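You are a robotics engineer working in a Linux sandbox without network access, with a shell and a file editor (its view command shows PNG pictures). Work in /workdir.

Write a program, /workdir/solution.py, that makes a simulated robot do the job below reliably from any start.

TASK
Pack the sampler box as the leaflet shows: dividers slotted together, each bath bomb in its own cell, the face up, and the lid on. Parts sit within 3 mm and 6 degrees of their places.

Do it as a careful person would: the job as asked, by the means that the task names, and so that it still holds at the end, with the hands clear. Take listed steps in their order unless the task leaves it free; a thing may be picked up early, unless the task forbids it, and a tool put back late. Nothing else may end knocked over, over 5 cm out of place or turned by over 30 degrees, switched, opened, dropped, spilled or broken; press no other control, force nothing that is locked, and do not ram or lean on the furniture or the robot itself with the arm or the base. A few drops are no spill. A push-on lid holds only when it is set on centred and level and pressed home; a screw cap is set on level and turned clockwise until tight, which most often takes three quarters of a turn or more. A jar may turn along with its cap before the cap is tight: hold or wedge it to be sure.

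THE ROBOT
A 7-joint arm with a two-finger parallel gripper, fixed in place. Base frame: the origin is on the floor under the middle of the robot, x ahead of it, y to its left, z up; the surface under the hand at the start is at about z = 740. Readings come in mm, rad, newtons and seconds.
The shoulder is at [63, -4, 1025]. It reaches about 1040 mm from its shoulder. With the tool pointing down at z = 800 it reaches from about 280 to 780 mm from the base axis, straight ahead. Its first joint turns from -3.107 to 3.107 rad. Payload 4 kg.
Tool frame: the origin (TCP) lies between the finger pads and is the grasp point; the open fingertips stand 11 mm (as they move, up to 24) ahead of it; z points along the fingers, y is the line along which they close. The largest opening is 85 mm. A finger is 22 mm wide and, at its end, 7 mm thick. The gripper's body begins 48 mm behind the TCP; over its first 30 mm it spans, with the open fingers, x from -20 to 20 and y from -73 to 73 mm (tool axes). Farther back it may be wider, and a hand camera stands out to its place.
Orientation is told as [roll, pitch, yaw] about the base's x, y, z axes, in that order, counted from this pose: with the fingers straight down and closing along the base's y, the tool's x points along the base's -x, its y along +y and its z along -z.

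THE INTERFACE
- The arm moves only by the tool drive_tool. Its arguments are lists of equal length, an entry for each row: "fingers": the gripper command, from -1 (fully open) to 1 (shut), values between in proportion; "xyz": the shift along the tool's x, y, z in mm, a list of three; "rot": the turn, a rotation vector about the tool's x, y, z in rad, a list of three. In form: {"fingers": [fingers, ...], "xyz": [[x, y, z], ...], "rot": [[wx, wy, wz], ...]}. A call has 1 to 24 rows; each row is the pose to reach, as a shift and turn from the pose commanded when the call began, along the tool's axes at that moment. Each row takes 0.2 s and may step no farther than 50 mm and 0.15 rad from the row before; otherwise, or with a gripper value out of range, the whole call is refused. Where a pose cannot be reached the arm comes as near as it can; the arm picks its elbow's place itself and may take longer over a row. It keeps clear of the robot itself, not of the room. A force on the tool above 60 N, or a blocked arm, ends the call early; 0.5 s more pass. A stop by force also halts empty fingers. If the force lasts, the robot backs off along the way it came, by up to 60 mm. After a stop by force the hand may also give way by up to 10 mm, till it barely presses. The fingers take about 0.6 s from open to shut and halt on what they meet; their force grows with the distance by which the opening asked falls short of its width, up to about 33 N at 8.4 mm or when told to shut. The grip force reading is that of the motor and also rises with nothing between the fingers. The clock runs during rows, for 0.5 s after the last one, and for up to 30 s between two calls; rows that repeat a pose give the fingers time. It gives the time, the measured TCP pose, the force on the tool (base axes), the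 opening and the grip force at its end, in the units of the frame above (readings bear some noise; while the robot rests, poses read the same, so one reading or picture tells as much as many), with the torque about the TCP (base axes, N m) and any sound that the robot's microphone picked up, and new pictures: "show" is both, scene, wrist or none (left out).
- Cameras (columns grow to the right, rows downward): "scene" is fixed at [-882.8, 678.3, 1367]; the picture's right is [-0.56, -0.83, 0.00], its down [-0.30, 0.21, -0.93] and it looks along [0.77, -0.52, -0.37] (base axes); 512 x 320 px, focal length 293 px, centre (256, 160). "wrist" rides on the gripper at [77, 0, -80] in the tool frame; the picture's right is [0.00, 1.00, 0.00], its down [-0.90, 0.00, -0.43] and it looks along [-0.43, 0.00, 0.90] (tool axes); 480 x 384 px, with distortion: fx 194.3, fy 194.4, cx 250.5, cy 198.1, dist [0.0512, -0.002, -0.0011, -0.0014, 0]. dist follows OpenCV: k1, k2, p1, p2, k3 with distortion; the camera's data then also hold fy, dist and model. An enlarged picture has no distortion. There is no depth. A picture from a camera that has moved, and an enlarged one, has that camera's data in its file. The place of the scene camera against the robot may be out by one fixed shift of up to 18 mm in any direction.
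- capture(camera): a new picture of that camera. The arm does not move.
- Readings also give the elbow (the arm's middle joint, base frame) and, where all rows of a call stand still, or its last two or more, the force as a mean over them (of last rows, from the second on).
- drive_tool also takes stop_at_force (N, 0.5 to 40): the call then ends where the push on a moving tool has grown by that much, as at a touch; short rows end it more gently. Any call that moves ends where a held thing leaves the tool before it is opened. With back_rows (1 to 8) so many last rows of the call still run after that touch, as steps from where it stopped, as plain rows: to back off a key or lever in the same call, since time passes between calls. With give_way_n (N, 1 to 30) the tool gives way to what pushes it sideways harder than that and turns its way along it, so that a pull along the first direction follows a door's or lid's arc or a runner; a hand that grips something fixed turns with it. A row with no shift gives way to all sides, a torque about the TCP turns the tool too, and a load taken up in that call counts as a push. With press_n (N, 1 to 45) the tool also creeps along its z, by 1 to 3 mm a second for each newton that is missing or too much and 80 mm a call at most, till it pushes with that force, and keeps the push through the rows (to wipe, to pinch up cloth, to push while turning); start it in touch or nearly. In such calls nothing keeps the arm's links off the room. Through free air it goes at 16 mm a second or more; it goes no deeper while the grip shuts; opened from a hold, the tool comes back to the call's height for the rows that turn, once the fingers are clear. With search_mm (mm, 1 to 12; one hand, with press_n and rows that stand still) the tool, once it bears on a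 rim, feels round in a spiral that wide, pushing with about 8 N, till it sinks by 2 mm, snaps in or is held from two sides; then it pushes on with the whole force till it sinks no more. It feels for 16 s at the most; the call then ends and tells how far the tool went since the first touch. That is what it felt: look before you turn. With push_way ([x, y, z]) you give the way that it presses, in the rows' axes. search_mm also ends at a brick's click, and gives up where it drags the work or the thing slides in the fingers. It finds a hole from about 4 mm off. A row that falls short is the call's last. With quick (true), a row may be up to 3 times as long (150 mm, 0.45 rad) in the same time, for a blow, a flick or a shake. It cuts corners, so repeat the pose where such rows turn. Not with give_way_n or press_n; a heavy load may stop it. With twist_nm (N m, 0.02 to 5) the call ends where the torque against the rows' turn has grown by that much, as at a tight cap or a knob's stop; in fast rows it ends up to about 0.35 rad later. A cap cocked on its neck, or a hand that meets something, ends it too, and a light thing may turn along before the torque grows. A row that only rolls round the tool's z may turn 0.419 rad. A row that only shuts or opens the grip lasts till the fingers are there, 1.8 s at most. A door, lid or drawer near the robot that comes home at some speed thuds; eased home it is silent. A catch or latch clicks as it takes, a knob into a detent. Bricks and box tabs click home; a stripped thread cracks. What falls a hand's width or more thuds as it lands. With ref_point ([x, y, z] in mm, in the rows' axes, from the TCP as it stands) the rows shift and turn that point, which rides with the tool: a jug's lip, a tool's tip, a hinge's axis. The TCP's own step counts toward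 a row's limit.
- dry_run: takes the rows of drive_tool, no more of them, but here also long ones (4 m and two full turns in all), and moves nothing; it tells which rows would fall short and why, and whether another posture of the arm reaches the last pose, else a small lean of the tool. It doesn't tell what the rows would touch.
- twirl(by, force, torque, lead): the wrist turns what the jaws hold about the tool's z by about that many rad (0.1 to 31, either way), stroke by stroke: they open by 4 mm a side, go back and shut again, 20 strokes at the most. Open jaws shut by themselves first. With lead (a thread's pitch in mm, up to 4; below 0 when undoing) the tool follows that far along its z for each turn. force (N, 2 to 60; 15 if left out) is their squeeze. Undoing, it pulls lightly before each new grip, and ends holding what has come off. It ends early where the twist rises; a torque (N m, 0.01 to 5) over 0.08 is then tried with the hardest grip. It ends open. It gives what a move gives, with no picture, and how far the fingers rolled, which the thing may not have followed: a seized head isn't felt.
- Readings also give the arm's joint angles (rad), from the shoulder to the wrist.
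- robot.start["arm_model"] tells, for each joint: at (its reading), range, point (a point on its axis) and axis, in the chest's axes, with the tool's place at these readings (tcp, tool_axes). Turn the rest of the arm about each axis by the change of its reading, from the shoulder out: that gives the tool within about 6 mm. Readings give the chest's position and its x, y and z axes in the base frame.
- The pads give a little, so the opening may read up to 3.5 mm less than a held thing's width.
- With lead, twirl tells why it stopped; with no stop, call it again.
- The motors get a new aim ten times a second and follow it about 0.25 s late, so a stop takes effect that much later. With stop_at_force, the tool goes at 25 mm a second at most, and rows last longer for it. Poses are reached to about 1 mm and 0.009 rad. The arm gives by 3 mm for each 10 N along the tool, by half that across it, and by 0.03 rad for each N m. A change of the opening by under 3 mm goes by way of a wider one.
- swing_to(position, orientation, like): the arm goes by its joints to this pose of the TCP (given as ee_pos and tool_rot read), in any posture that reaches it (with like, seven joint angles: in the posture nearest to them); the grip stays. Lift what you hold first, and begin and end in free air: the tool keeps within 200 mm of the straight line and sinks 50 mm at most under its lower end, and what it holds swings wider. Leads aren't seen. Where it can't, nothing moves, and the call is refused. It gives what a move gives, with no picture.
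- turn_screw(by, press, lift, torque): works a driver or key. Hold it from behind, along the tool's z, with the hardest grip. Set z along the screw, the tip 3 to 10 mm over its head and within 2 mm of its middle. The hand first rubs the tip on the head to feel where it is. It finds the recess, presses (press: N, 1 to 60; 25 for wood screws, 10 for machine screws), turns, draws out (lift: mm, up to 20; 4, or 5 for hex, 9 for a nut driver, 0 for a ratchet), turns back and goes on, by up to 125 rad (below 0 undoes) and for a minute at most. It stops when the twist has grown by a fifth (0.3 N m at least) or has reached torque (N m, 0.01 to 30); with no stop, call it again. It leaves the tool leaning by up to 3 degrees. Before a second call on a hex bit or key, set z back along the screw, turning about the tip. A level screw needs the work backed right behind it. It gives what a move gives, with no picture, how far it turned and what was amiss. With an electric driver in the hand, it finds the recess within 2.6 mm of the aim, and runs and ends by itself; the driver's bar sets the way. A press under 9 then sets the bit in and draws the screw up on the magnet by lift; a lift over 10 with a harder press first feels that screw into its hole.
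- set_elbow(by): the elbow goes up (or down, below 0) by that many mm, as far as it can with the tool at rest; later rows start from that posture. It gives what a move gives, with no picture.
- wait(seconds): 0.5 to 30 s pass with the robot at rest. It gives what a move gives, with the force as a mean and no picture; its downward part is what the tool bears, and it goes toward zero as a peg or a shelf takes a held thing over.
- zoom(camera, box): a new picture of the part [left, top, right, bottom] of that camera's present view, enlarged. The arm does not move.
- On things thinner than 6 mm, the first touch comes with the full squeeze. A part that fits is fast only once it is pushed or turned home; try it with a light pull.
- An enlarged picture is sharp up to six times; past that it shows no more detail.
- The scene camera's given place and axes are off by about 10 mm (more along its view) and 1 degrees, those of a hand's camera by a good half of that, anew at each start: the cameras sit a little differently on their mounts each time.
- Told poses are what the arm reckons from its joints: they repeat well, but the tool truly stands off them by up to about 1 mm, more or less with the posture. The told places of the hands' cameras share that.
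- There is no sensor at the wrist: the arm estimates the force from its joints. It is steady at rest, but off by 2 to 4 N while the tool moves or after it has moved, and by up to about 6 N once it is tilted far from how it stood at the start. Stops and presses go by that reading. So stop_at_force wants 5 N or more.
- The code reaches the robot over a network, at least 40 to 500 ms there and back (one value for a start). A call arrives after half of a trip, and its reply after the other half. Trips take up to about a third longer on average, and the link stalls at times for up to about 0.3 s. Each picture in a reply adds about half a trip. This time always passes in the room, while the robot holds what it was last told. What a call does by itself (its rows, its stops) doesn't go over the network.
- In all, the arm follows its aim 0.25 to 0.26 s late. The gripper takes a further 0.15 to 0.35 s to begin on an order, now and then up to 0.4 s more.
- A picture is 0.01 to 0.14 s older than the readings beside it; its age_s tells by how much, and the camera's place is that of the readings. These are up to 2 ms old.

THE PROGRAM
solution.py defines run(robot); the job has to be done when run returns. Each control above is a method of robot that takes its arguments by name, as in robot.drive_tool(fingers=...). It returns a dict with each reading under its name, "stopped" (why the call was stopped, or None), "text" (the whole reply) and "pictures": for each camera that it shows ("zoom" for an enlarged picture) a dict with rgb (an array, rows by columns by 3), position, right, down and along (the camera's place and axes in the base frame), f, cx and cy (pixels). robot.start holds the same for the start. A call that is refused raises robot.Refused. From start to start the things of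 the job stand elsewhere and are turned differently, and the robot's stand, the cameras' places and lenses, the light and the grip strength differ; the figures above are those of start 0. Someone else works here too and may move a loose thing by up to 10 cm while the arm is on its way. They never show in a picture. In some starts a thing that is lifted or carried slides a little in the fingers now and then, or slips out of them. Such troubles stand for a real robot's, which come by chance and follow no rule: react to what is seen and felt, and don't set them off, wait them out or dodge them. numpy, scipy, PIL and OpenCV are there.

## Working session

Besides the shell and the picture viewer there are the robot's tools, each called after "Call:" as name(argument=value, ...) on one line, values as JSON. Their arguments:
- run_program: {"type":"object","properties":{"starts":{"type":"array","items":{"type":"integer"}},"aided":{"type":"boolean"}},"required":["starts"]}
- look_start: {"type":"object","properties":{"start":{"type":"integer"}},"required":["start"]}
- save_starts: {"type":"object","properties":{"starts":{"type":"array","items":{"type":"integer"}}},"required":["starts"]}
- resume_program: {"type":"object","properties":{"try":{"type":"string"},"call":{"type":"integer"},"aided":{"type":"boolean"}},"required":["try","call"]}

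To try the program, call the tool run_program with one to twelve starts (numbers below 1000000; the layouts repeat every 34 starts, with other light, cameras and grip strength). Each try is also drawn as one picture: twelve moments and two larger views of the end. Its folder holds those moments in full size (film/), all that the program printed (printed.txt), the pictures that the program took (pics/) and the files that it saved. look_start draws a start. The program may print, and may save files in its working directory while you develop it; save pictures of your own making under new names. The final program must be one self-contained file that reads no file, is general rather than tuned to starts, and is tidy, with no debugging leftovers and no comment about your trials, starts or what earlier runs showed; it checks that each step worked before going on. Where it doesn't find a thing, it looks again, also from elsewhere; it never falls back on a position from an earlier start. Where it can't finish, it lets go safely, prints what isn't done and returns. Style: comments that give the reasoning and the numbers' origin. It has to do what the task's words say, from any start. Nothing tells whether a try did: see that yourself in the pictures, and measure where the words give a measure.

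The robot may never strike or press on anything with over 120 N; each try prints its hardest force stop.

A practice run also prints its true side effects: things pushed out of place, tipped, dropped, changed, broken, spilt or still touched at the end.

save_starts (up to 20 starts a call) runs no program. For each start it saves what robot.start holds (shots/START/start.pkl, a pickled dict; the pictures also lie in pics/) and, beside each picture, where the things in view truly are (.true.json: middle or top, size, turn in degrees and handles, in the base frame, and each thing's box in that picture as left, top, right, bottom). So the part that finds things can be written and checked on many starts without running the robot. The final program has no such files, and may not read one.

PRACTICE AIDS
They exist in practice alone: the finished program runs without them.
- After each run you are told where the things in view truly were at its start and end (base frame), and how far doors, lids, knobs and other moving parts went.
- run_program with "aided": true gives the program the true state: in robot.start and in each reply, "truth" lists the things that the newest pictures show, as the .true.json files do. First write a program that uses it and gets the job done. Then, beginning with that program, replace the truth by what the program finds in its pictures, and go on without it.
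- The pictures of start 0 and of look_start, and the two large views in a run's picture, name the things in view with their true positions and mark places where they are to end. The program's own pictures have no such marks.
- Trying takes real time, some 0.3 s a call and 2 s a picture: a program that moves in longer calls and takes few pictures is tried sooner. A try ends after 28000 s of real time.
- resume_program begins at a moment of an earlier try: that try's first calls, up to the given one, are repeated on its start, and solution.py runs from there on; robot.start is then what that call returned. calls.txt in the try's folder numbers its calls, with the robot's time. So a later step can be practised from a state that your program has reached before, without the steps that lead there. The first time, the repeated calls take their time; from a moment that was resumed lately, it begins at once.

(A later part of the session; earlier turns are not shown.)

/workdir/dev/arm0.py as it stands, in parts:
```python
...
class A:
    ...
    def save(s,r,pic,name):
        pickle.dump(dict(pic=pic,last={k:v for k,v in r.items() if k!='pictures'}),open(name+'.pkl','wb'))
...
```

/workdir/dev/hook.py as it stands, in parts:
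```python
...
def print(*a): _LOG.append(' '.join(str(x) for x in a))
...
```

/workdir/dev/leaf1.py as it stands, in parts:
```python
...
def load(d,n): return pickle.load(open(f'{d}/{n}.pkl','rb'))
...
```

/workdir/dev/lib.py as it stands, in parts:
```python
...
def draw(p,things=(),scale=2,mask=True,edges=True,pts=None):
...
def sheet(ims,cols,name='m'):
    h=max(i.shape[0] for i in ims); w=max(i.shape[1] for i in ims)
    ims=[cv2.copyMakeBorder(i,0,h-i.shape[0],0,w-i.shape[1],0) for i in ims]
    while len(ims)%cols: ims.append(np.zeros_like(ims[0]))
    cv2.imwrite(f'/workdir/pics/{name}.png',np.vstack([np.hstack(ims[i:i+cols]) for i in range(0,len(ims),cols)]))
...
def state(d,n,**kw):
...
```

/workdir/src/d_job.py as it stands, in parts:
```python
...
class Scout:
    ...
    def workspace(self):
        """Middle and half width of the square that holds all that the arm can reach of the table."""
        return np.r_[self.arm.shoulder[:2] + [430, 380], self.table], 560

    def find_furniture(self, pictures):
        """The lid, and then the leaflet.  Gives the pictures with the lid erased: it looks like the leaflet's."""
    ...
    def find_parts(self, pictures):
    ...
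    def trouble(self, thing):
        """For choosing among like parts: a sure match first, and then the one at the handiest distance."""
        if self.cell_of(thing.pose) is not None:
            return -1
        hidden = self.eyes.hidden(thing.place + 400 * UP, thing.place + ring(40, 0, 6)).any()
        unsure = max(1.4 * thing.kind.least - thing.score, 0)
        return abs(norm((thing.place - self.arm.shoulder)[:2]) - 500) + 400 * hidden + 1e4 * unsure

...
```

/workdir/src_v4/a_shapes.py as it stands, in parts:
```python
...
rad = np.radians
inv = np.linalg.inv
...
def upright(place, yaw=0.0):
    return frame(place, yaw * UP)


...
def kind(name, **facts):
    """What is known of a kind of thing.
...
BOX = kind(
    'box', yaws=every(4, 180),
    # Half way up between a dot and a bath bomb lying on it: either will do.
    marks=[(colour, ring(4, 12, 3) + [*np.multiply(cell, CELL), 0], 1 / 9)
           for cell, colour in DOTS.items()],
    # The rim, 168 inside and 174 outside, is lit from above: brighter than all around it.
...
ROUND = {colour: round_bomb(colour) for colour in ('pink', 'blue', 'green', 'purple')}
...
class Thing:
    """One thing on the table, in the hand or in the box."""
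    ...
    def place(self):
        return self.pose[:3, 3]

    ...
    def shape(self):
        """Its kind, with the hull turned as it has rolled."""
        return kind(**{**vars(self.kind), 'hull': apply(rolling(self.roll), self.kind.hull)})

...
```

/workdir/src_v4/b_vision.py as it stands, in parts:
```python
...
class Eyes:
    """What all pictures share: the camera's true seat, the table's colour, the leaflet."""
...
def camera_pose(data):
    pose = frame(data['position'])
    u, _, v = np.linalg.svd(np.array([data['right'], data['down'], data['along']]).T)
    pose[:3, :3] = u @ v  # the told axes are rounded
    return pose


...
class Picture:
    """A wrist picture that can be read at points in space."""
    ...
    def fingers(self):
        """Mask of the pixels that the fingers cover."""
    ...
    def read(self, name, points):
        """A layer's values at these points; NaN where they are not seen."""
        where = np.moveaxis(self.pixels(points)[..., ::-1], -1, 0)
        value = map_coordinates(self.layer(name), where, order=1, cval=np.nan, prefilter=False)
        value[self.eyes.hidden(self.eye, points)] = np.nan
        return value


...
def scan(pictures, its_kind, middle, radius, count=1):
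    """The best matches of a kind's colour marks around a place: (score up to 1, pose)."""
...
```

View /workdir/runs/049_start90/film.png

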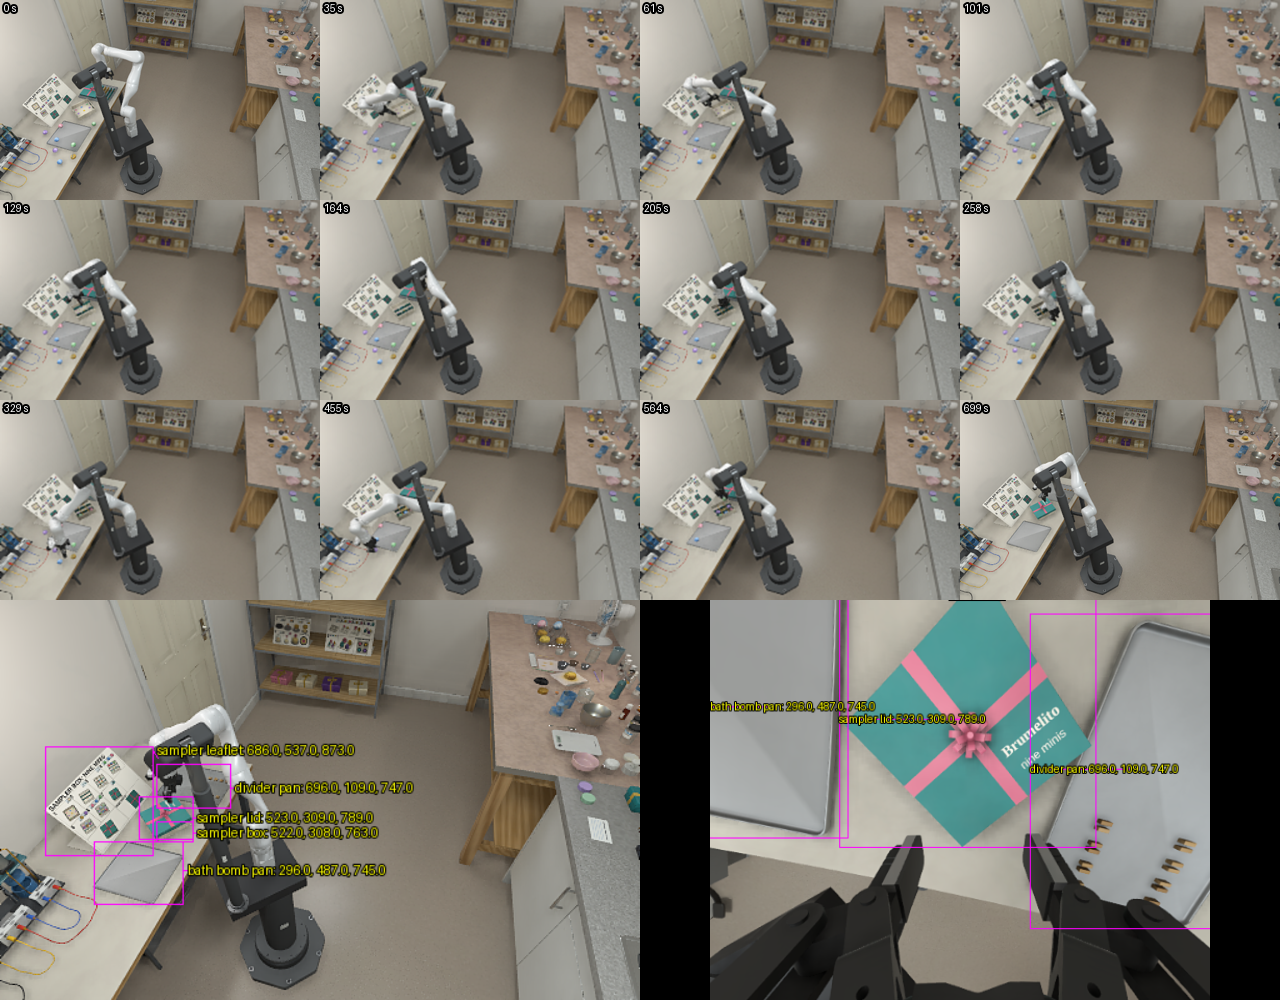

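```bash
cd /workdir; sed -n 178,196p runs/049_start90/calls.txt; for n in 184_zoom 191_wrist 194_wrist 205_zoom 208_zoom; do cat runs/049_start90/pics/$n.json | cut -c1-140; echo; done; python3 - <<'EOF'
import cv2,numpy as np
d='/workdir/runs/049_start90/'
a=cv2.imread(d+'pics/000_scene.png'); a=cv2.resize(a[100:320,0:300],None,fx=3,fy=3,interpolation=cv2.INTER_CUBIC)
b=cv2.imread(d+'film/08_329s.png'); print(b.shape)
c=cv2.imread(d+'pics/200_wrist.png')
h=660
ims=[cv2.resize(i,(int(i.shape[1]*h/i.shape[0]),h)) for i in (a,c)]
cv2.imwrite('/workdir/pics/m.png',np.hstack(ims))
EOF
```

```text
178 343.5 s drive_tool
179 343.6 s capture
180 345.7 s drive_tool
181 345.8 s capture
182 348.0 s drive_tool
183 348.0 s capture
184 350.2 s drive_tool
185 350.2 s capture
186 352.9 s drive_tool
187 352.9 s capture
188 361.1 s drive_tool
189 361.1 s zoom
190 367.0 s drive_tool
191 367.1 s zoom
192 367.2 s zoom
193 371.1 s drive_tool
194 371.1 s zoom
195 373.7 s drive_tool
196 375.5 s drive_tool
{"position": [517.5, 312.2, 974.3], "right": [-0.4948, -0.869, -0.004], "down": [-0.8376, 0.4757, 0.2685], "along": [-0.2314, 0.1361, -0.963

{"position": [537.7, -42.0, 1229.5], "right": [-0.0886, -0.9961, -0.0012], "down": [-0.9877, 0.0877, 0.1298], "along": [-0.1292, 0.0127, -0.

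{"position": [666.4, 162.5, 1236.3], "right": [0.2568, -0.9665, -0.0024], "down": [-0.9637, -0.2559, -0.0759], "along": [0.0727, 0.0217, -0.

{"position": [79.2, 598.9, 945.6], "right": [1.0, -0.0016, 0.0074], "down": [-0.0036, -0.9632, 0.2688], "along": [0.0067, -0.2688, -0.9632],

{"position": [88.0, 680.8, 898.3], "right": [0.9967, -0.0812, -0.0032], "down": [-0.0721, -0.9015, 0.4268], "along": [-0.0376, -0.4251, -0.9

(400, 640, 3)
```

View /workdir/pics/m.png

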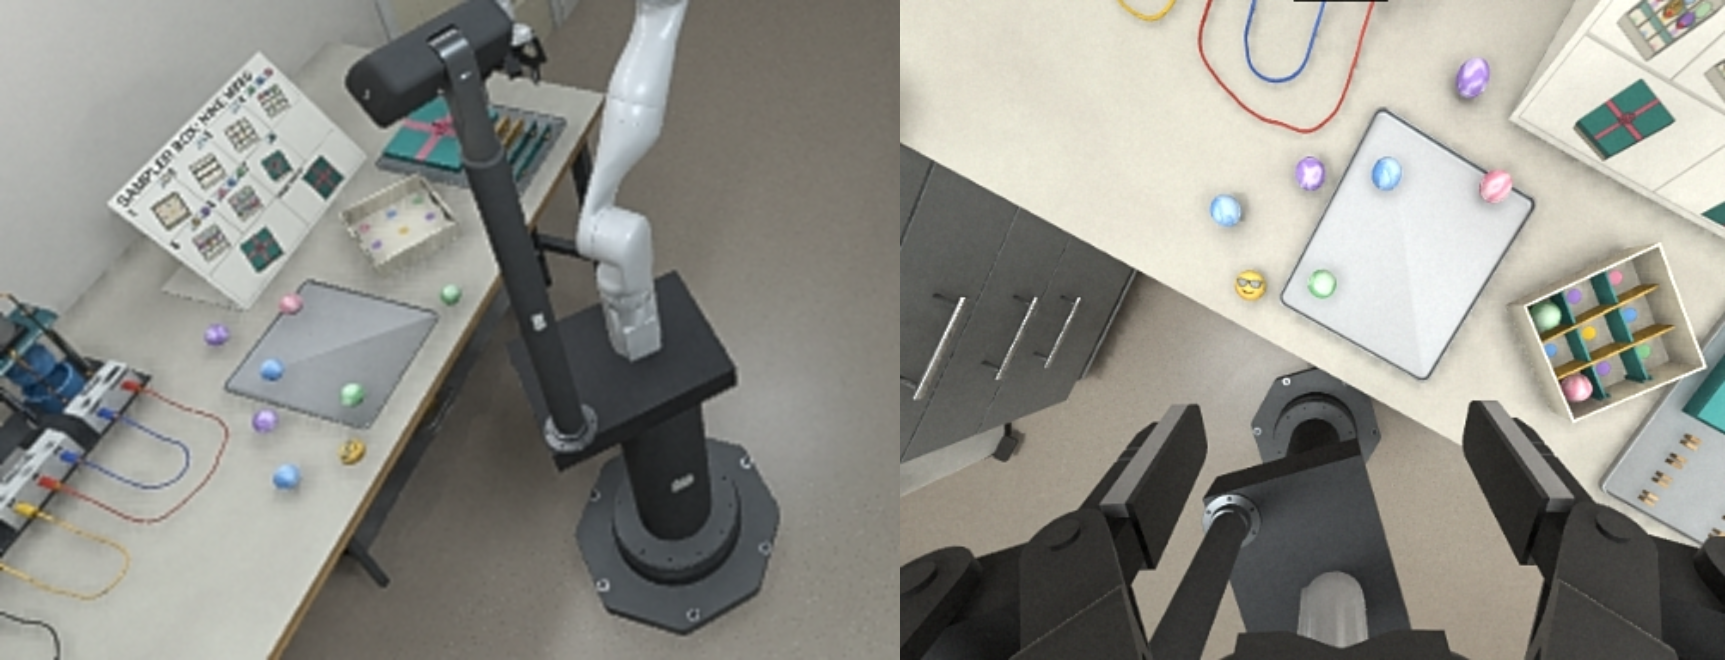

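```bash
cd /workdir; sed -n 164,178p runs/049_start90/calls.txt; cp solution.py /workdir/plain_049.py; cat > solution.py <<'EOF'
from PIL import Image
def run(robot):
    for k,v in robot.start.items():
        if k not in ('pictures','arm_model','truth','text','chest axes','chest position'): print(k,v)
    Image.fromarray(robot.capture(camera='scene')['pictures']['scene']['rgb']).save('s.png')
    Image.fromarray(robot.capture(camera='wrist')['pictures']['wrist']['rgb']).save('w.png')
EOF
```

```text
164 315.5 s drive_tool
165 315.6 s capture
166 317.7 s drive_tool
167 317.8 s capture
168 323.2 s drive_tool
169 323.3 s zoom
170 329.1 s drive_tool
171 329.1 s zoom
172 329.2 s zoom
173 332.8 s drive_tool
174 332.9 s zoom
175 333.9 s drive_tool
176 341.7 s drive_tool
177 342.6 s set_elbow
178 343.5 s drive_tool
```

```bash
cd /workdir; sed -n 140,163p runs/049_start90/calls.txt | tr '\n' ';'
```

```text
140 266.9 s drive_tool;141 270.4 s drive_tool;142 271.8 s set_elbow;143 271.9 s capture;144 273.1 s drive_tool;145 277.2 s drive_tool;146 279.0 s drive_tool;147 280.8 s drive_tool;148 282.6 s drive_tool;149 284.5 s drive_tool;150 285.7 s set_elbow;151 285.7 s zoom;152 285.8 s zoom;153 285.9 s zoom;154 294.1 s drive_tool;155 295.4 s drive_tool;156 298.7 s drive_tool;157 307.7 s drive_tool;158 308.7 s drive_tool;159 308.7 s capture;160 310.9 s drive_tool;161 310.9 s capture;162 313.1 s drive_tool;163 313.1 s capture;
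```

Call:
resume_program(try="049_start90", call=155)

```text
start 90: the program ran to its end; ended at 296 s after 2 calls; force stops 0; side effects: air press is still touched; picture: runs/050_start90/film.png
truly, at the start (base frame, mm): sampler box middle [520.0, 307.0, 763.0], turned 101.0 degrees; card divider middle [592.0, 5.0, 758.0], turned -45.0 degrees; card divider middle [615.0, 28.0, 758.0], turned -45.0 degrees; card divider middle [639.0, 52.0, 758.0], turned -45.0 degrees; card divider middle [662.0, 75.0, 758.0], turned -45.0 degrees; mini bath bomb middle [457.0, 114.0, 758.0], turned 30.0 degrees; mini bath bomb middle [80.0, 604.0, 758.0], turned -16.0 degrees; mini bath bomb middle [177.0, 478.0, 762.0], turned -72.0 degrees; mini bath bomb middle [426.0, 667.0, 758.0], turned -53.0 degrees; mini face bath bomb middle [79.0, 504.0, 751.0], turned -144.0 degrees; mini bath bomb middle [201.0, 619.0, 758.0], turned 115.0 degrees; mini bath bomb middle [306.0, 270.0, 758.0], turned 174.0 degrees; mini bath bomb middle [297.0, 590.0, 762.0], turned 2.0 degrees; mini bath bomb middle [428.0, 535.0, 762.0], turned 14.0 degrees; sampler lid middle [749.0, 162.0, 765.0], turned -45.0 degrees; divider pan middle [696.0, 109.0, 747.0], turned -45.0 degrees
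truly, at the end (base frame, mm): sampler box middle [521.0, 307.0, 763.0], turned 100.0 degrees; card divider middle [492.0, 302.0, 758.0], turned 100.0 degrees; card divider middle [548.0, 313.0, 758.0], turned 100.0 degrees; mini bath bomb middle [80.0, 604.0, 758.0], turned -16.0 degrees; mini bath bomb middle [177.0, 478.0, 762.0], turned -72.0 degrees; mini bath bomb middle [426.0, 667.0, 758.0], turned -53.0 degrees; mini face bath bomb middle [79.0, 504.0, 751.0], turned -144.0 degrees; mini bath bomb middle [201.0, 619.0, 758.0], turned 115.0 degrees; mini bath bomb middle [297.0, 590.0, 762.0], turned 2.0 degrees; mini bath bomb middle [428.0, 535.0, 762.0], turned 14.0 degrees; sampler lid middle [749.0, 162.0, 765.0], turned -45.0 degrees; blue hose plug middle [323.0, 839.0, 785.0], turned -45.0 degrees; blue hose plug middle [266.0, 896.0, 785.0], turned -45.0 degrees; blue air hose middle [227.0, 800.0, 755.0]; red hose plug middle [234.0, 927.0, 785.0], turned -45.0 degrees; red air hose middle [206.0, 771.0, 751.0]
stopped None
clock 295.4
ee_pos [406.9, 828.7, 827.5]
tool_rot [-0.002, 0.745, -1.566]
force [-4.2, 3.3, 13.2]
torque [-0.03, 0.21, 0.32]
finger_gap 40.0
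grip_force 3.6
joint angles [0.922, 1.377, -0.705, 0.501, 0.349, 0.695, 0.525]
elbow [314.1, 324.0, 1109.9]
joints allow a turn about the tool's z of [3.84, -2.618]
```

Call:
resume_program(try="049_start90", call=156)

```text
start 90: the program ran to its end; ended at 299 s after 2 calls; force stops 1, the hardest at 60 N; side effects: air press is still touched; picture: runs/051_start90/film.png
truly, at the start (base frame, mm): sampler box middle [520.0, 307.0, 763.0], turned 101.0 degrees; card divider middle [592.0, 5.0, 758.0], turned -45.0 degrees; card divider middle [615.0, 28.0, 758.0], turned -45.0 degrees; card divider middle [639.0, 52.0, 758.0], turned -45.0 degrees; card divider middle [662.0, 75.0, 758.0], turned -45.0 degrees; mini bath bomb middle [457.0, 114.0, 758.0], turned 30.0 degrees; mini bath bomb middle [80.0, 604.0, 758.0], turned -16.0 degrees; mini bath bomb middle [177.0, 478.0, 762.0], turned -72.0 degrees; mini bath bomb middle [426.0, 667.0, 758.0], turned -53.0 degrees; mini face bath bomb middle [79.0, 504.0, 751.0], turned -144.0 degrees; mini bath bomb middle [201.0, 619.0, 758.0], turned 115.0 degrees; mini bath bomb middle [306.0, 270.0, 758.0], turned 174.0 degrees; mini bath bomb middle [297.0, 590.0, 762.0], turned 2.0 degrees; mini bath bomb middle [428.0, 535.0, 762.0], turned 14.0 degrees; sampler lid middle [749.0, 162.0, 765.0], turned -45.0 degrees; divider pan middle [696.0, 109.0, 747.0], turned -45.0 degrees
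truly, at the end (base frame, mm): sampler box middle [521.0, 307.0, 763.0], turned 100.0 degrees; card divider middle [492.0, 302.0, 758.0], turned 100.0 degrees; card divider middle [548.0, 313.0, 758.0], turned 100.0 degrees; mini bath bomb middle [80.0, 604.0, 758.0], turned -16.0 degrees; mini bath bomb middle [177.0, 478.0, 762.0], turned -72.0 degrees; mini bath bomb middle [426.0, 667.0, 758.0], turned -53.0 degrees; mini face bath bomb middle [79.0, 504.0, 751.0], turned -144.0 degrees; mini bath bomb middle [201.0, 619.0, 758.0], turned 115.0 degrees; mini bath bomb middle [297.0, 590.0, 762.0], turned 2.0 degrees; mini bath bomb middle [428.0, 535.0, 762.0], turned 14.0 degrees; sampler lid middle [749.0, 162.0, 765.0], turned -45.0 degrees; blue hose plug middle [314.0, 834.0, 784.0], turned -46.0 degrees; red hose plug middle [352.0, 794.0, 785.0], turned -46.0 degrees; blue hose plug middle [259.0, 892.0, 785.0], turned -46.0 degrees; blue air hose middle [219.0, 795.0, 755.0]; red hose plug middle [228.0, 925.0, 785.0], turned -46.0 degrees
stopped stopped in row 6: the force on the tool passed its limit at 60 N (the readings are from after the stop); the commanded pose is now the measured one
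clock 298.7
ee_pos [314.0, 830.6, 837.0]
tool_rot [0.038, 0.647, -1.719]
force [1.9, 1.7, 1.1]
torque [-0.12, 0.27, 0.15]
finger_gap 36.4
grip_force 0.2
joint angles [1.169, 1.183, -0.258, 0.747, 0.246, 0.586, 0.059]
elbow [217.1, 356.0, 1185.9]
joints allow a turn about the tool's z of [3.665, -3.316]
stops so far 1, the hardest at 60 N
stopped in row 6 the force on the tool passed its limit at 60 N (the readings are from after the stop); the commanded pose is now the measured one
```

```bash
cd /workdir; cp plain_049.py solution.py; ls runs/051_start90; cat > dev/plain.py <<'EOF'
# pictures of a plain (hookless) run
exec(open('/workdir/dev/lib.py').read())
import json
def plainpic(d,name,eyes,gap=85):
    data=json.load(open(f'/workdir/runs/{d}/pics/{name}.json')); data['rgb']=cv2.imread(f'/workdir/runs/{d}/pics/{name}.png')[:,:,::-1].copy()
    return Picture(eyes,data,camera_pose(data)@inv(SEAT),gap)
def names(d): return sorted(f[:-5] for f in os.listdir(f'/workdir/runs/{d}/pics') if f.endswith('.json') and not f.startswith('000'))
EOF
cat > /tmp/t9.py <<'EOF'
exec(open('/workdir/dev/plain.py').read())
d='049_start90'; p=state('048_start68',60); p.eyes=Eyes(); p.box=None; p.packed=[]; p.loose=[]; p.leaflet=None
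P=[plainpic(d,n,p.eyes) for n in names(d)[:5]]
p.eyes.neutral = np.median(np.vstack([q.chroma[(q.light > 0.85) & ~q.fingers()] for q in P]), 0)
p.box=Thing(BOX,upright((520,307,740),rad(101)))
Q=p.find_furniture(P); p.find_parts(Q)
for t in p.loose: print(t.kind.name,t.place.round(),round(t.score,2),round(p.trouble(t)))
print([(round(s,2),q[:2,3].round().tolist()) for s,q in scan(Q,ROUND['blue'],np.r_[p.workspace()[0][:2],742],560,6)])
a=cv2.imread('/workdir/runs/051_start90/w.png'); b=cv2.imread('/workdir/runs/050_start90/w.png'); s=cv2.imread('/workdir/runs/050_start90/s.png')
sheet([draw(P[3],scale=1.3,mask=False),draw(P[2],scale=1.3,mask=False),cv2.resize(b,None,fx=1.3,fy=1.3),cv2.resize(s[80:320,0:300],None,fx=2.08,fy=2.08)],2)
EOF
python3 /tmp/t9.py
```

```text
calls.txt
film
film.png
pics
printed.txt
s.png
solution.py
w.png
lid [754. 164. 744.] 0.93 213
face bath bomb [ 82. 506. 742.] 0.69 6
pink bath bomb [460. 116. 742.] 0.72 84
pink bath bomb [430. 542. 742.] 0.59 526
blue bath bomb [409. 911. 742.] 0.59 904
blue bath bomb [262. 923. 742.] 0.58 912
blue bath bomb [ 76. 605. 742.] 0.5 1373
blue bath bomb [295. 593. 742.] 0.48 1661
green bath bomb [307. 269. 742.] 0.82 135
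green bath bomb [175. 479. 742.] 0.54 885
purple bath bomb [427. 671. 742.] 0.84 265
purple bath bomb [202. 620. 742.] 0.81 136
teal divider [622.  26. 744.] 0.44 63
teal divider [598.   5. 744.] 0.34 38
gold divider [667.  77. 744.] 0.59 112
gold divider [643.  53. 744.] 0.52 85
[(0.59, [409.0, 911.0]), (0.58, [262.0, 923.0]), (0.5, [76.0, 605.0]), (0.48, [295.0, 593.0]), (0.47, [322.0, 863.0]), (0.44, [469.0, 929.0])]
```

View /workdir/pics/m.png

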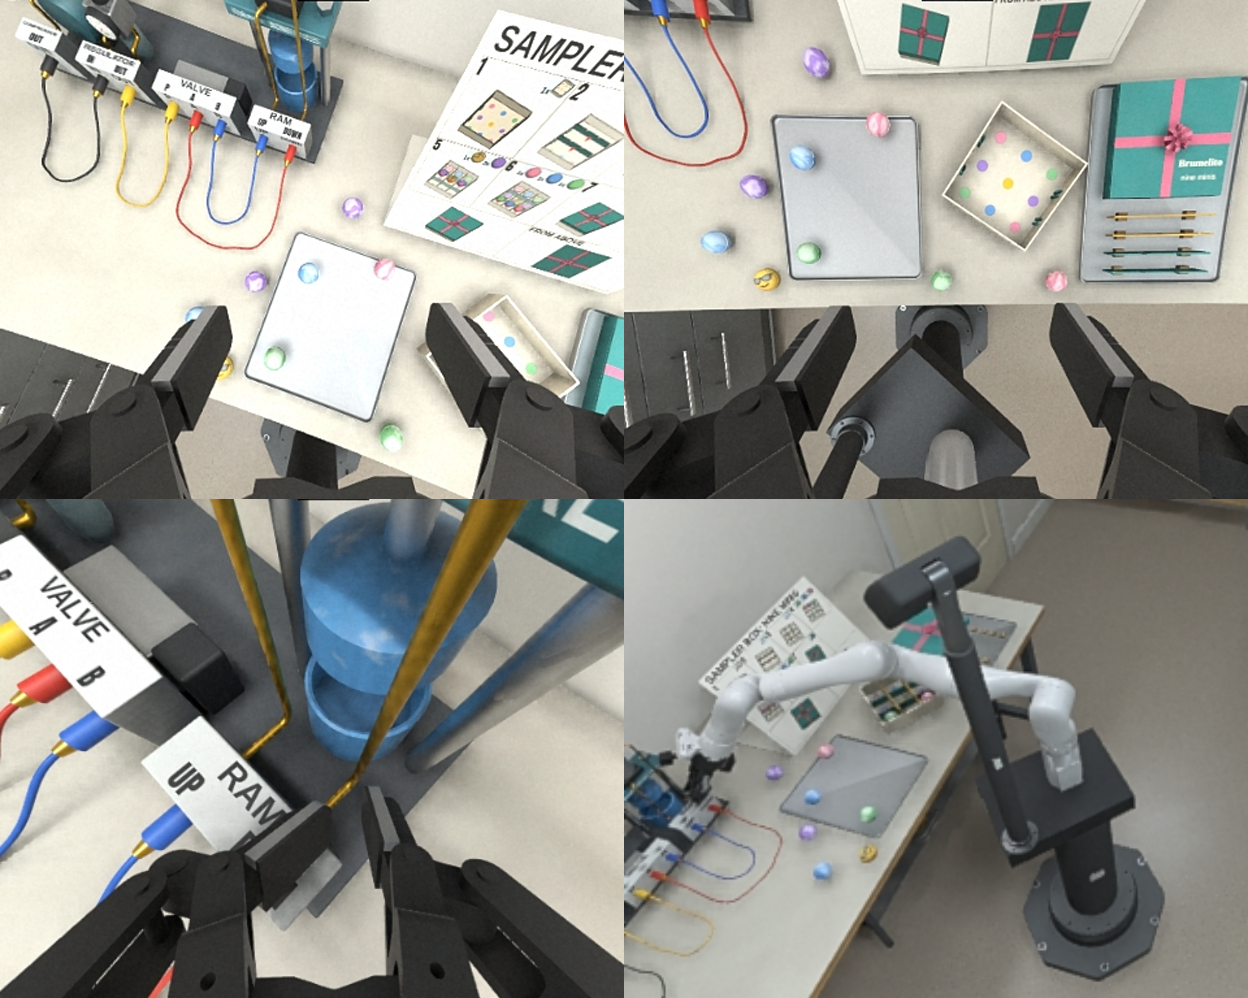

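```bash
cd /workdir; wc -l src/*.py; cat src/d_job.py
```

```text
  399 src/a_shapes.py
  290 src/b_vision.py
  277 src/c_arm.py
  326 src/d_job.py
  540 src/e_pack.py
 1832 total


# ---------------------------------------------------------------- the job

TRIES = 12   # for each part
TOUCH = 8    # N; the force reading is off by up to 4 N while the hand moves
DETOUR = 18  # the cost of setting a bath bomb down on the way and taking it anew
NUDGES = 4   # in one try
TURNS = 9    # detours to stand one bath bomb up; from upside down it takes three

# How far a pose may be out along and about its own axes, before a fit.
ON_TABLE = (10, 10, 0.3, FIXED, FIXED, 0.1)  # its height is known
LOOSE = (10, 10, 10, 0.05, 0.05, 0.1)
IN_CELL = (5, 5, 0.3, FIXED, FIXED, FIXED)

# Survey poses: distance from the shoulder, azimuth and pitch (degrees).  Together they show
# all of the table that the arm reaches, and the leaflet from three sides.
SURVEY = ((430, 5, 18), (600, 25, 30), (430, 45, 18), (600, 65, 30), (430, 85, 18))


def standing(its_kind):
    """The doubt for a part that stands upright; a bath bomb's outline tells nothing of its turn."""
    return 10, 10, its_kind.rest[1], FIXED, FIXED, 0.1 if len(its_kind.yaws) > 1 else FIXED


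def find_height(pictures, its_kind, pose):
    """In the box a bath bomb may lie on the floor, on the face or on the dividers; its size tells which."""
    picture = max(pictures, key=lambda picture: picture.data['f'] / norm(picture.eye - pose[:3, 3]))
    ray = picture.eye - apply(pose, 18 * UP)
    if picture.data['f'] < norm(ray):  # with pixels of over 1 mm, colours bleed and it seems too large
        return pose
    return max((fit([picture], its_kind, shifted(pose, ray * height / ray[2]), standing(its_kind))
                for height in (0, 17, DIVIDER + 2)), key=lambda result: result[1])[0]


class Scout:
    """Knows where everything is, gets about among it, and looks for what is not known."""

    def __init__(self, robot):
        self.eyes = Eyes()
        self.arm = Arm(robot, self.eyes)
        self.table = TABLE
        self.box = self.leaflet = None
        self.home = None      # where the box was first seen
        self.loose = []       # parts that are still to be packed
        self.packed = []      # parts in their places, posed in the box
        self.held = None      # posed in the tool's frame
        self.way_back = None  # where the hand was before it went in close
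        self.failed = []      # poses of the hand that came to nothing
        self.tops = {}        # by colour, the marbling on top of a round bath bomb
        self.surveys = 0

    def space(self, gap, without=None, load=None):
        things = [self.leaflet, self.box, *self.loose]
        things += [Thing(spot.kind, self.box.pose @ spot.pose) for spot in self.packed]
        return Space(self.arm, self.table, [t for t in things if t and t is not without], gap, load)

    def distrust(self, poses):
        """A cost for poses like one that has failed, so that the next try is made otherwise."""
        return sum(4 * np.exp(-(distance / 40) ** 2 - (angle / 0.5) ** 2)
                   for distance, angle in (apart(poses, old) for old in self.failed))

    def travel(self, goal):
        arm, self.way_back = self.arm, None
        self.failed.append(goal)  # till the hand is there
        space = self.space(max(arm.gap, arm.asked), load=self.held)
        if arm.wound_up:
            high = self.high_pose(480, arm.azimuth(arm.pose[:3, 3]), rad(15))
            with suppress(Short):
                arm.move(*space.route(arm.pose, high), step=28)
            if arm.pose[2, 3] > high[2, 3] - 50:
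                with suppress(arm.robot.Refused):  # with a load it may be; the arm then goes on as it is
                    arm.swing(high)
        arm.move(*space.route(arm.pose, goal), step=28 if self.held else 44)
        arm.raise_elbow()
        self.way_back = self.failed.pop()

    def high_pose(self, distance, azimuth, pitch):
        """A pose of the hand 390 above the table, well over the leaflet."""
        x, y, _ = apply(upright(self.arm.shoulder, azimuth), np.array([distance, 0, 0]))
        return hand_poses([x, y, TABLE + 390, azimuth, pitch, 0])[0]

    def views(self, point, distances):
        """Free hand poses that show a point clear of the fingers: poses, costs, lines of sight."""
        choices = grid(every(15), rad([-12, 0, 10, 20, 30, 42, 55]), rad([-20, 0, 20]), rad([-8, -18]), distances)
        poses = hand_poses(np.c_[np.zeros((len(choices), 3)), choices[:, :3]])
        rays = poses[:, :3, 0] * np.sin(choices[:, 3:4]) + poses[:, :3, 2] * np.cos(choices[:, 3:4])
        eyes = point - rays * choices[:, 4:]
        poses = shifted(poses, eyes - poses[:, :3, :3] @ CAMERA)
        space = self.space(max(self.arm.gap, self.arm.asked), load=self.held)
        gaps = space.gaps(poses)
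        good = (gaps[:, 0] > 12) & (gaps[:, 1:].min(1) > 15) & (-rays[:, 2] > 0.5)
        good &= ~self.eyes.hidden(eyes[:, None], point + ring(22, 0, 6)).any(1)
        if not good.any():
            raise Mishap('no place was found to look from')
        cost = 3 * np.arccos(-rays[:, 2]) + 2 * abs(choices[:, 2]) - choices[:, 3] + np.log(choices[:, 4])
        return poses[good], (cost + self.distrust(poses))[good], rays[good]

    def go_and_see(self, point, distance, like=None):
        """Brings the camera over a point, with the hand turned much as it is or is to be."""
        poses, cost, _ = self.views(point, [distance, 1.3 * distance])
        turn = apart(poses, self.arm.pose if like is None else like)[1]
        self.travel(poses[np.argmin(cost + 0.5 * turn)])

    def survey(self):
        """Pictures of the whole table, each time from elsewhere."""
        turn = (0, -10, 10)[self.surveys % 3]
        self.surveys += 1
        if not self.held:
            self.arm.asked = 85.0  # the table's near side shows between the fingers
        poses = [self.high_pose(distance, rad(azimuth + turn), rad(pitch)) for distance, azimuth, pitch in SURVEY]
        if self.box:
            self.travel(poses[0])
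        else:
            with suppress(Short):
                self.arm.move(shifted(self.arm.pose, (poses[0] - self.arm.pose)[2, 3] * UP))
            self.arm.swing(poses[0])
        pictures = []
        for pose in poses:
            self.arm.move(pose)
            pictures.append(self.arm.look())
        return pictures

    def workspace(self):
        """Middle and half width of the square that holds all that the arm can reach of the table."""
        return np.r_[self.arm.shoulder[:2] + [430, 380], self.table], 560

    def find_furniture(self, pictures):
        """The lid, and then the leaflet.  Gives the pictures with the lid erased: it looks like the leaflet's."""
        pictures = [Picture(self.eyes, picture.data, picture.hand, picture.gap) for picture in pictures]
        middle, radius = self.workspace()
        self.loose, self.eyes.sheet = [], None
        for lid in self.notice(pictures, LID, middle, radius, 1):
            for picture in pictures:
                picture.erase(apply(lid.pose, LID.hull * [1.1, 1.1, 1]))
        # Picture by picture, since some show it from behind.
        matches = [scan([picture], LEAFLET, middle + [150, 150, 0], radius)[0] for picture in pictures]
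        score, pose = max(matches, key=lambda match: match[0])
        if score > 0.55:
            showing = [picture for picture, match in zip(pictures, matches) if match[0] > 0.8 * score]
            self.leaflet = Thing(LEAFLET, fit(showing, LEAFLET, pose, ON_TABLE, (14, 10, 6, 4))[0])
        if self.leaflet:
            self.eyes.sheet = self.leaflet.pose @ SHEET
        return pictures

    def find_parts(self, pictures):
        middle, radius = self.workspace()
        for its_kind in (FACE, *ROUND.values()):
            self.notice(pictures, its_kind, middle, radius, 4)
        # The dividers' rack shares a pan with the lid.  Far from it, hoses look much like
        # them, and so does the print along the foot of the leaflet.
        for lid in [thing for thing in self.loose if thing.kind is LID]:
            for its_kind in (TEAL, GOLD):
                found = self.notice(pictures, its_kind, lid.place, 300, 6)
                found = [thing for thing in found if not self.leaflet
                         or (abs(inv(self.leaflet.pose) @ thing.pose)[:2, 3] > [230, 135]).any()][:2]
                self.loose = [thing for thing in self.loose if thing.kind is not its_kind or thing in found]

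    def notice(self, pictures, its_kind, middle, radius, count):
        """Scans for a kind of part and brings the list of loose parts up to date."""
        found = []
        for score, pose in scan(pictures, its_kind, np.r_[middle[:2], self.table + its_kind.rest[0]], radius, count):
            if score < its_kind.least:
                continue
            if its_kind.drops is not None and self.cell_of(pose) is not None:
                pose = find_height(pictures, its_kind, pose)
            if any(apart(pose, self.box.pose @ spot.pose)[0] < 20 for spot in self.packed if spot.kind is its_kind):
                continue
            same = [t for t in self.loose if t.kind is its_kind and norm((t.pose - pose)[:2, 3]) < 20]
            thing = same[0] if same else Thing(its_kind, pose)
            thing.pose, thing.score = pose, score
            self.loose += [] if same else [thing]
            found.append(thing)
        return found

    def calibrate(self):
        """Finds the camera's true seat on the hand, and the table's height, from the empty box.

        Views from all sides tell a shift of the camera from a shift of the box, leaning
        views give the heights, near and far ones tell a turn of the camera from a shift.
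        """
        poses, _, rays = self.views(self.box.place + FLOOR * UP, [215, 340])
        poses = poses[(rays[:, 2] < -np.cos(rad(27))) & (poses[:, 2, 2] < -np.cos(rad(36)))]
        chosen = [poses[np.argmax(poses[:, 2, 3])]]
        while len(chosen) < 7:
            nearest = np.min([np.dot([1, 200], apart(poses, pose)) for pose in chosen], 0)
            chosen.append(poses[nearest.argmax()])
        chosen.sort(key=lambda pose: wrap(yaw_of(pose) - self.arm.azimuth(self.box.place)))
        sights = []
        for pose in chosen:
            self.travel(pose)
            picture = self.arm.look(self.box.bounds(20))
            score, pose = scan([picture], BOX, self.box.place, 45)[0]
            pose, share = fit([picture], EMPTY_BOX, pose, LOOSE, (9, 6, 4, 2.5, 1.5, 1.5))
            if share > 0.5:
                points, planes, contrast, _ = find_edges(picture, EMPTY_BOX, pose, 1.5)
                sights.append((picture.told, points, planes @ picture.camera[:3, :3], contrast))
                box = pose
        if len(sights) < 6:
            raise Mishap('the box is not where it was seen')

        def misses(x):
            pose, mount = upright(x[:3], x[3]), frame(x[4:7], x[7:])
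            return np.concatenate([(apply(inv(told @ mount) @ pose, points) * planes).sum(1) * contrast
                                   for told, points, planes, contrast in sights])

        x = least_squares(misses, np.r_[box[:3, 3], yaw_of(box), np.zeros(6)], loss='soft_l1', f_scale=0.3,
                          x_scale=[1, 1, 1, 0.01, 1, 1, 1, 0.01, 0.01, 0.01]).x
        if np.percentile(abs(misses(x)), 80) > 1.0:
            raise Mishap('the box moved while it was measured')
        self.box.pose, self.table, self.eyes.mount = upright(x[:3], x[3]), x[2], frame(x[4:7], x[7:])

    def get_bearings(self):
        pictures = self.survey()
        # Most of what is bright in these pictures is the table.
        self.eyes.neutral = np.median(np.vstack([p.chroma[(p.light > 0.85) & ~p.fingers()] for p in pictures]), 0)
        # Picture by picture: till the camera's seat is known, they may disagree by more than a dot's width.
        score, pose = max((scan([picture], BOX, *self.workspace())[0] for picture in self.find_furniture(pictures)),
                          key=lambda match: match[0])
        if score < 0.5:
            raise Mishap('the box was not found')
        self.box = Thing(BOX, pose)
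        self.home = self.box.place if self.home is None else self.home
        self.calibrate()
        if norm(self.home - self.box.place) < 25:  # no more than the survey's own error
            self.home = self.box.place
        self.find_parts(self.find_furniture(pictures))

    def measure_box(self, picture):
        """Follows the box by its rim; tells whether it is still about where it was.

        Shoved by over 4, it still fits on two walls of four; then the fit is begun from all around.
        """
        def fit_from(shift):
            return fit([picture], BOX, self.box.pose @ frame(shift), ON_TABLE, (4, 2.5, 1.5, 1.5))

        pose, share = fit_from((0, 0, 0))
        if share < 0.85:
            pose, share = max(map(fit_from, grid([0, -6, 6], [0, -6, 6], [0])), key=lambda result: result[1])
        if share < 0.68:
            return False
        self.box.pose = upright((*pose[:2, 3], self.table), yaw_of(pose))
        return True

    def look_in_box(self, like=None):
        """A near picture of the box, which is searched for if it has been moved."""
        for distance in (215, 330, 420):
            self.go_and_see(self.box.place + 20 * UP, distance, like)
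            picture = self.arm.look(self.box.bounds(10) if distance < 300 else None)
            if self.measure_box(picture) and distance < 300:
                return picture
            score, pose = scan([picture], BOX, self.box.place, 140)[0]
            if score > 0.35:
                # The box looks the same after half a turn: keep to the side that was begun.
                yaw = yaw_of(self.box.pose)
                pose = upright(pose[:3, 3], yaw + wrap(yaw_of(pose) - yaw, np.pi))
                self.box.pose = fit([picture], BOX, pose, ON_TABLE, (9, 6, 4, 2.5))[0]
                self.go_and_see(self.box.place + 20 * UP, 215, like)
                picture = self.arm.look(self.box.bounds(10))
                if self.measure_box(picture):
                    return picture
        raise Mishap('the box was not found again')

    def search(self, its_kind, place):
        """Looks around a place; someone may have moved a part by 100, or it may have rolled.

        Tells whether a part was found that was not known.
        """
        count = len(self.loose)
        self.go_and_see(np.r_[place[:2], self.table + 20], 300)
        self.notice([self.arm.look()], its_kind, place, 170, 4)
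        return len(self.loose) > count

    def look_all_over(self):
        pictures = self.find_furniture(self.survey())
        self.find_parts(pictures + [self.look_in_box()])

    def cell_of(self, pose):
        """The cell of the box that a pose lies in, or None."""
        place = (inv(self.box.pose) @ pose)[:2, 3]
        return np.round(place / CELL).astype(int) if abs(place).max() < WALL else None

    def sunk(self, thing):
        """Whether it is a bath bomb on the box's floor.  On top of another, it would be 15 or more higher."""
        return (thing.kind.drops is not None and self.cell_of(thing.pose) is not None
                and thing.place[2] < self.table + FLOOR + 9)

    def trouble(self, thing):
        """For choosing among like parts: a sure match first, and then the one at the handiest distance."""
        if self.cell_of(thing.pose) is not None:
            return -1
        hidden = self.eyes.hidden(thing.place + 400 * UP, thing.place + ring(40, 0, 6)).any()
        unsure = max(1.4 * thing.kind.least - thing.score, 0)
        return abs(norm((thing.place - self.arm.shoulder)[:2]) - 500) + 400 * hidden + 1e4 * unsure

    def find_roll(self, thing):
        """Finds how a round bath bomb has rolled, from the ends at which its top may be.

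        Those of one colour are marbled alike.  The first that is seen upright shows what a top looks like.
        """
        colour, middle = thing.kind.colour, thing.place + 17 * UP
        pictures = [self.arm.look(thing.bounds(0))]
        depth, axis = find_belt(pictures[0], middle)
        if colour in self.tops:
            match, top = find_top(pictures[0], colour, middle, self.tops[colour])
            ends = [top] if match > 0.88 else [end for end in (axis, -axis) if end[2] < np.cos(rad(48))]
        else:
            ends = [UP] if depth < 0.6 else [UP, axis, -axis]  # the marbling may mimic a crease
        # Tipped by less than 15 degrees, it drops back onto its flat.
        rolls = [np.zeros(3) if end[2] > np.cos(rad(15))
                 else unit(np.cross(UP, end)) @ thing.pose[:3, :3] * np.arccos(end[2]) for end in ends]
        thing.roll = rolls[0]
        if thing.roll.any():  # its outline is smaller, so it is nearer than it seemed
            thing.pose = fit(pictures, thing.shape, thing.pose, standing(thing.kind))[0]
        if (len(rolls) > 1 or thing.roll.any()) and not self.sunk(thing):
            # Seen along the belt, the outline shows its height, and at which end the flat is.
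            poses, cost, rays = self.views(middle, [150, 190])
            self.travel(poses[np.argmin(cost + 15 * abs(rays @ ends[-1]) - 5 * norm(rays[:, :2], axis=1))])
            pictures.append(self.arm.look(thing.bounds(6)))
            options = []
            for thing.roll in rolls:
                pose, share = fit(pictures, thing.shape, thing.pose, standing(thing.kind))
                options.append((share - 0.05 * thing.roll.any(), pose, thing.roll))
            _, thing.pose, thing.roll = max(options, key=lambda option: option[0])
        if colour not in self.tops and not thing.roll.any():
            self.tops[colour] = marbling(pictures[0], colour, middle, np.eye(3)[None])
```

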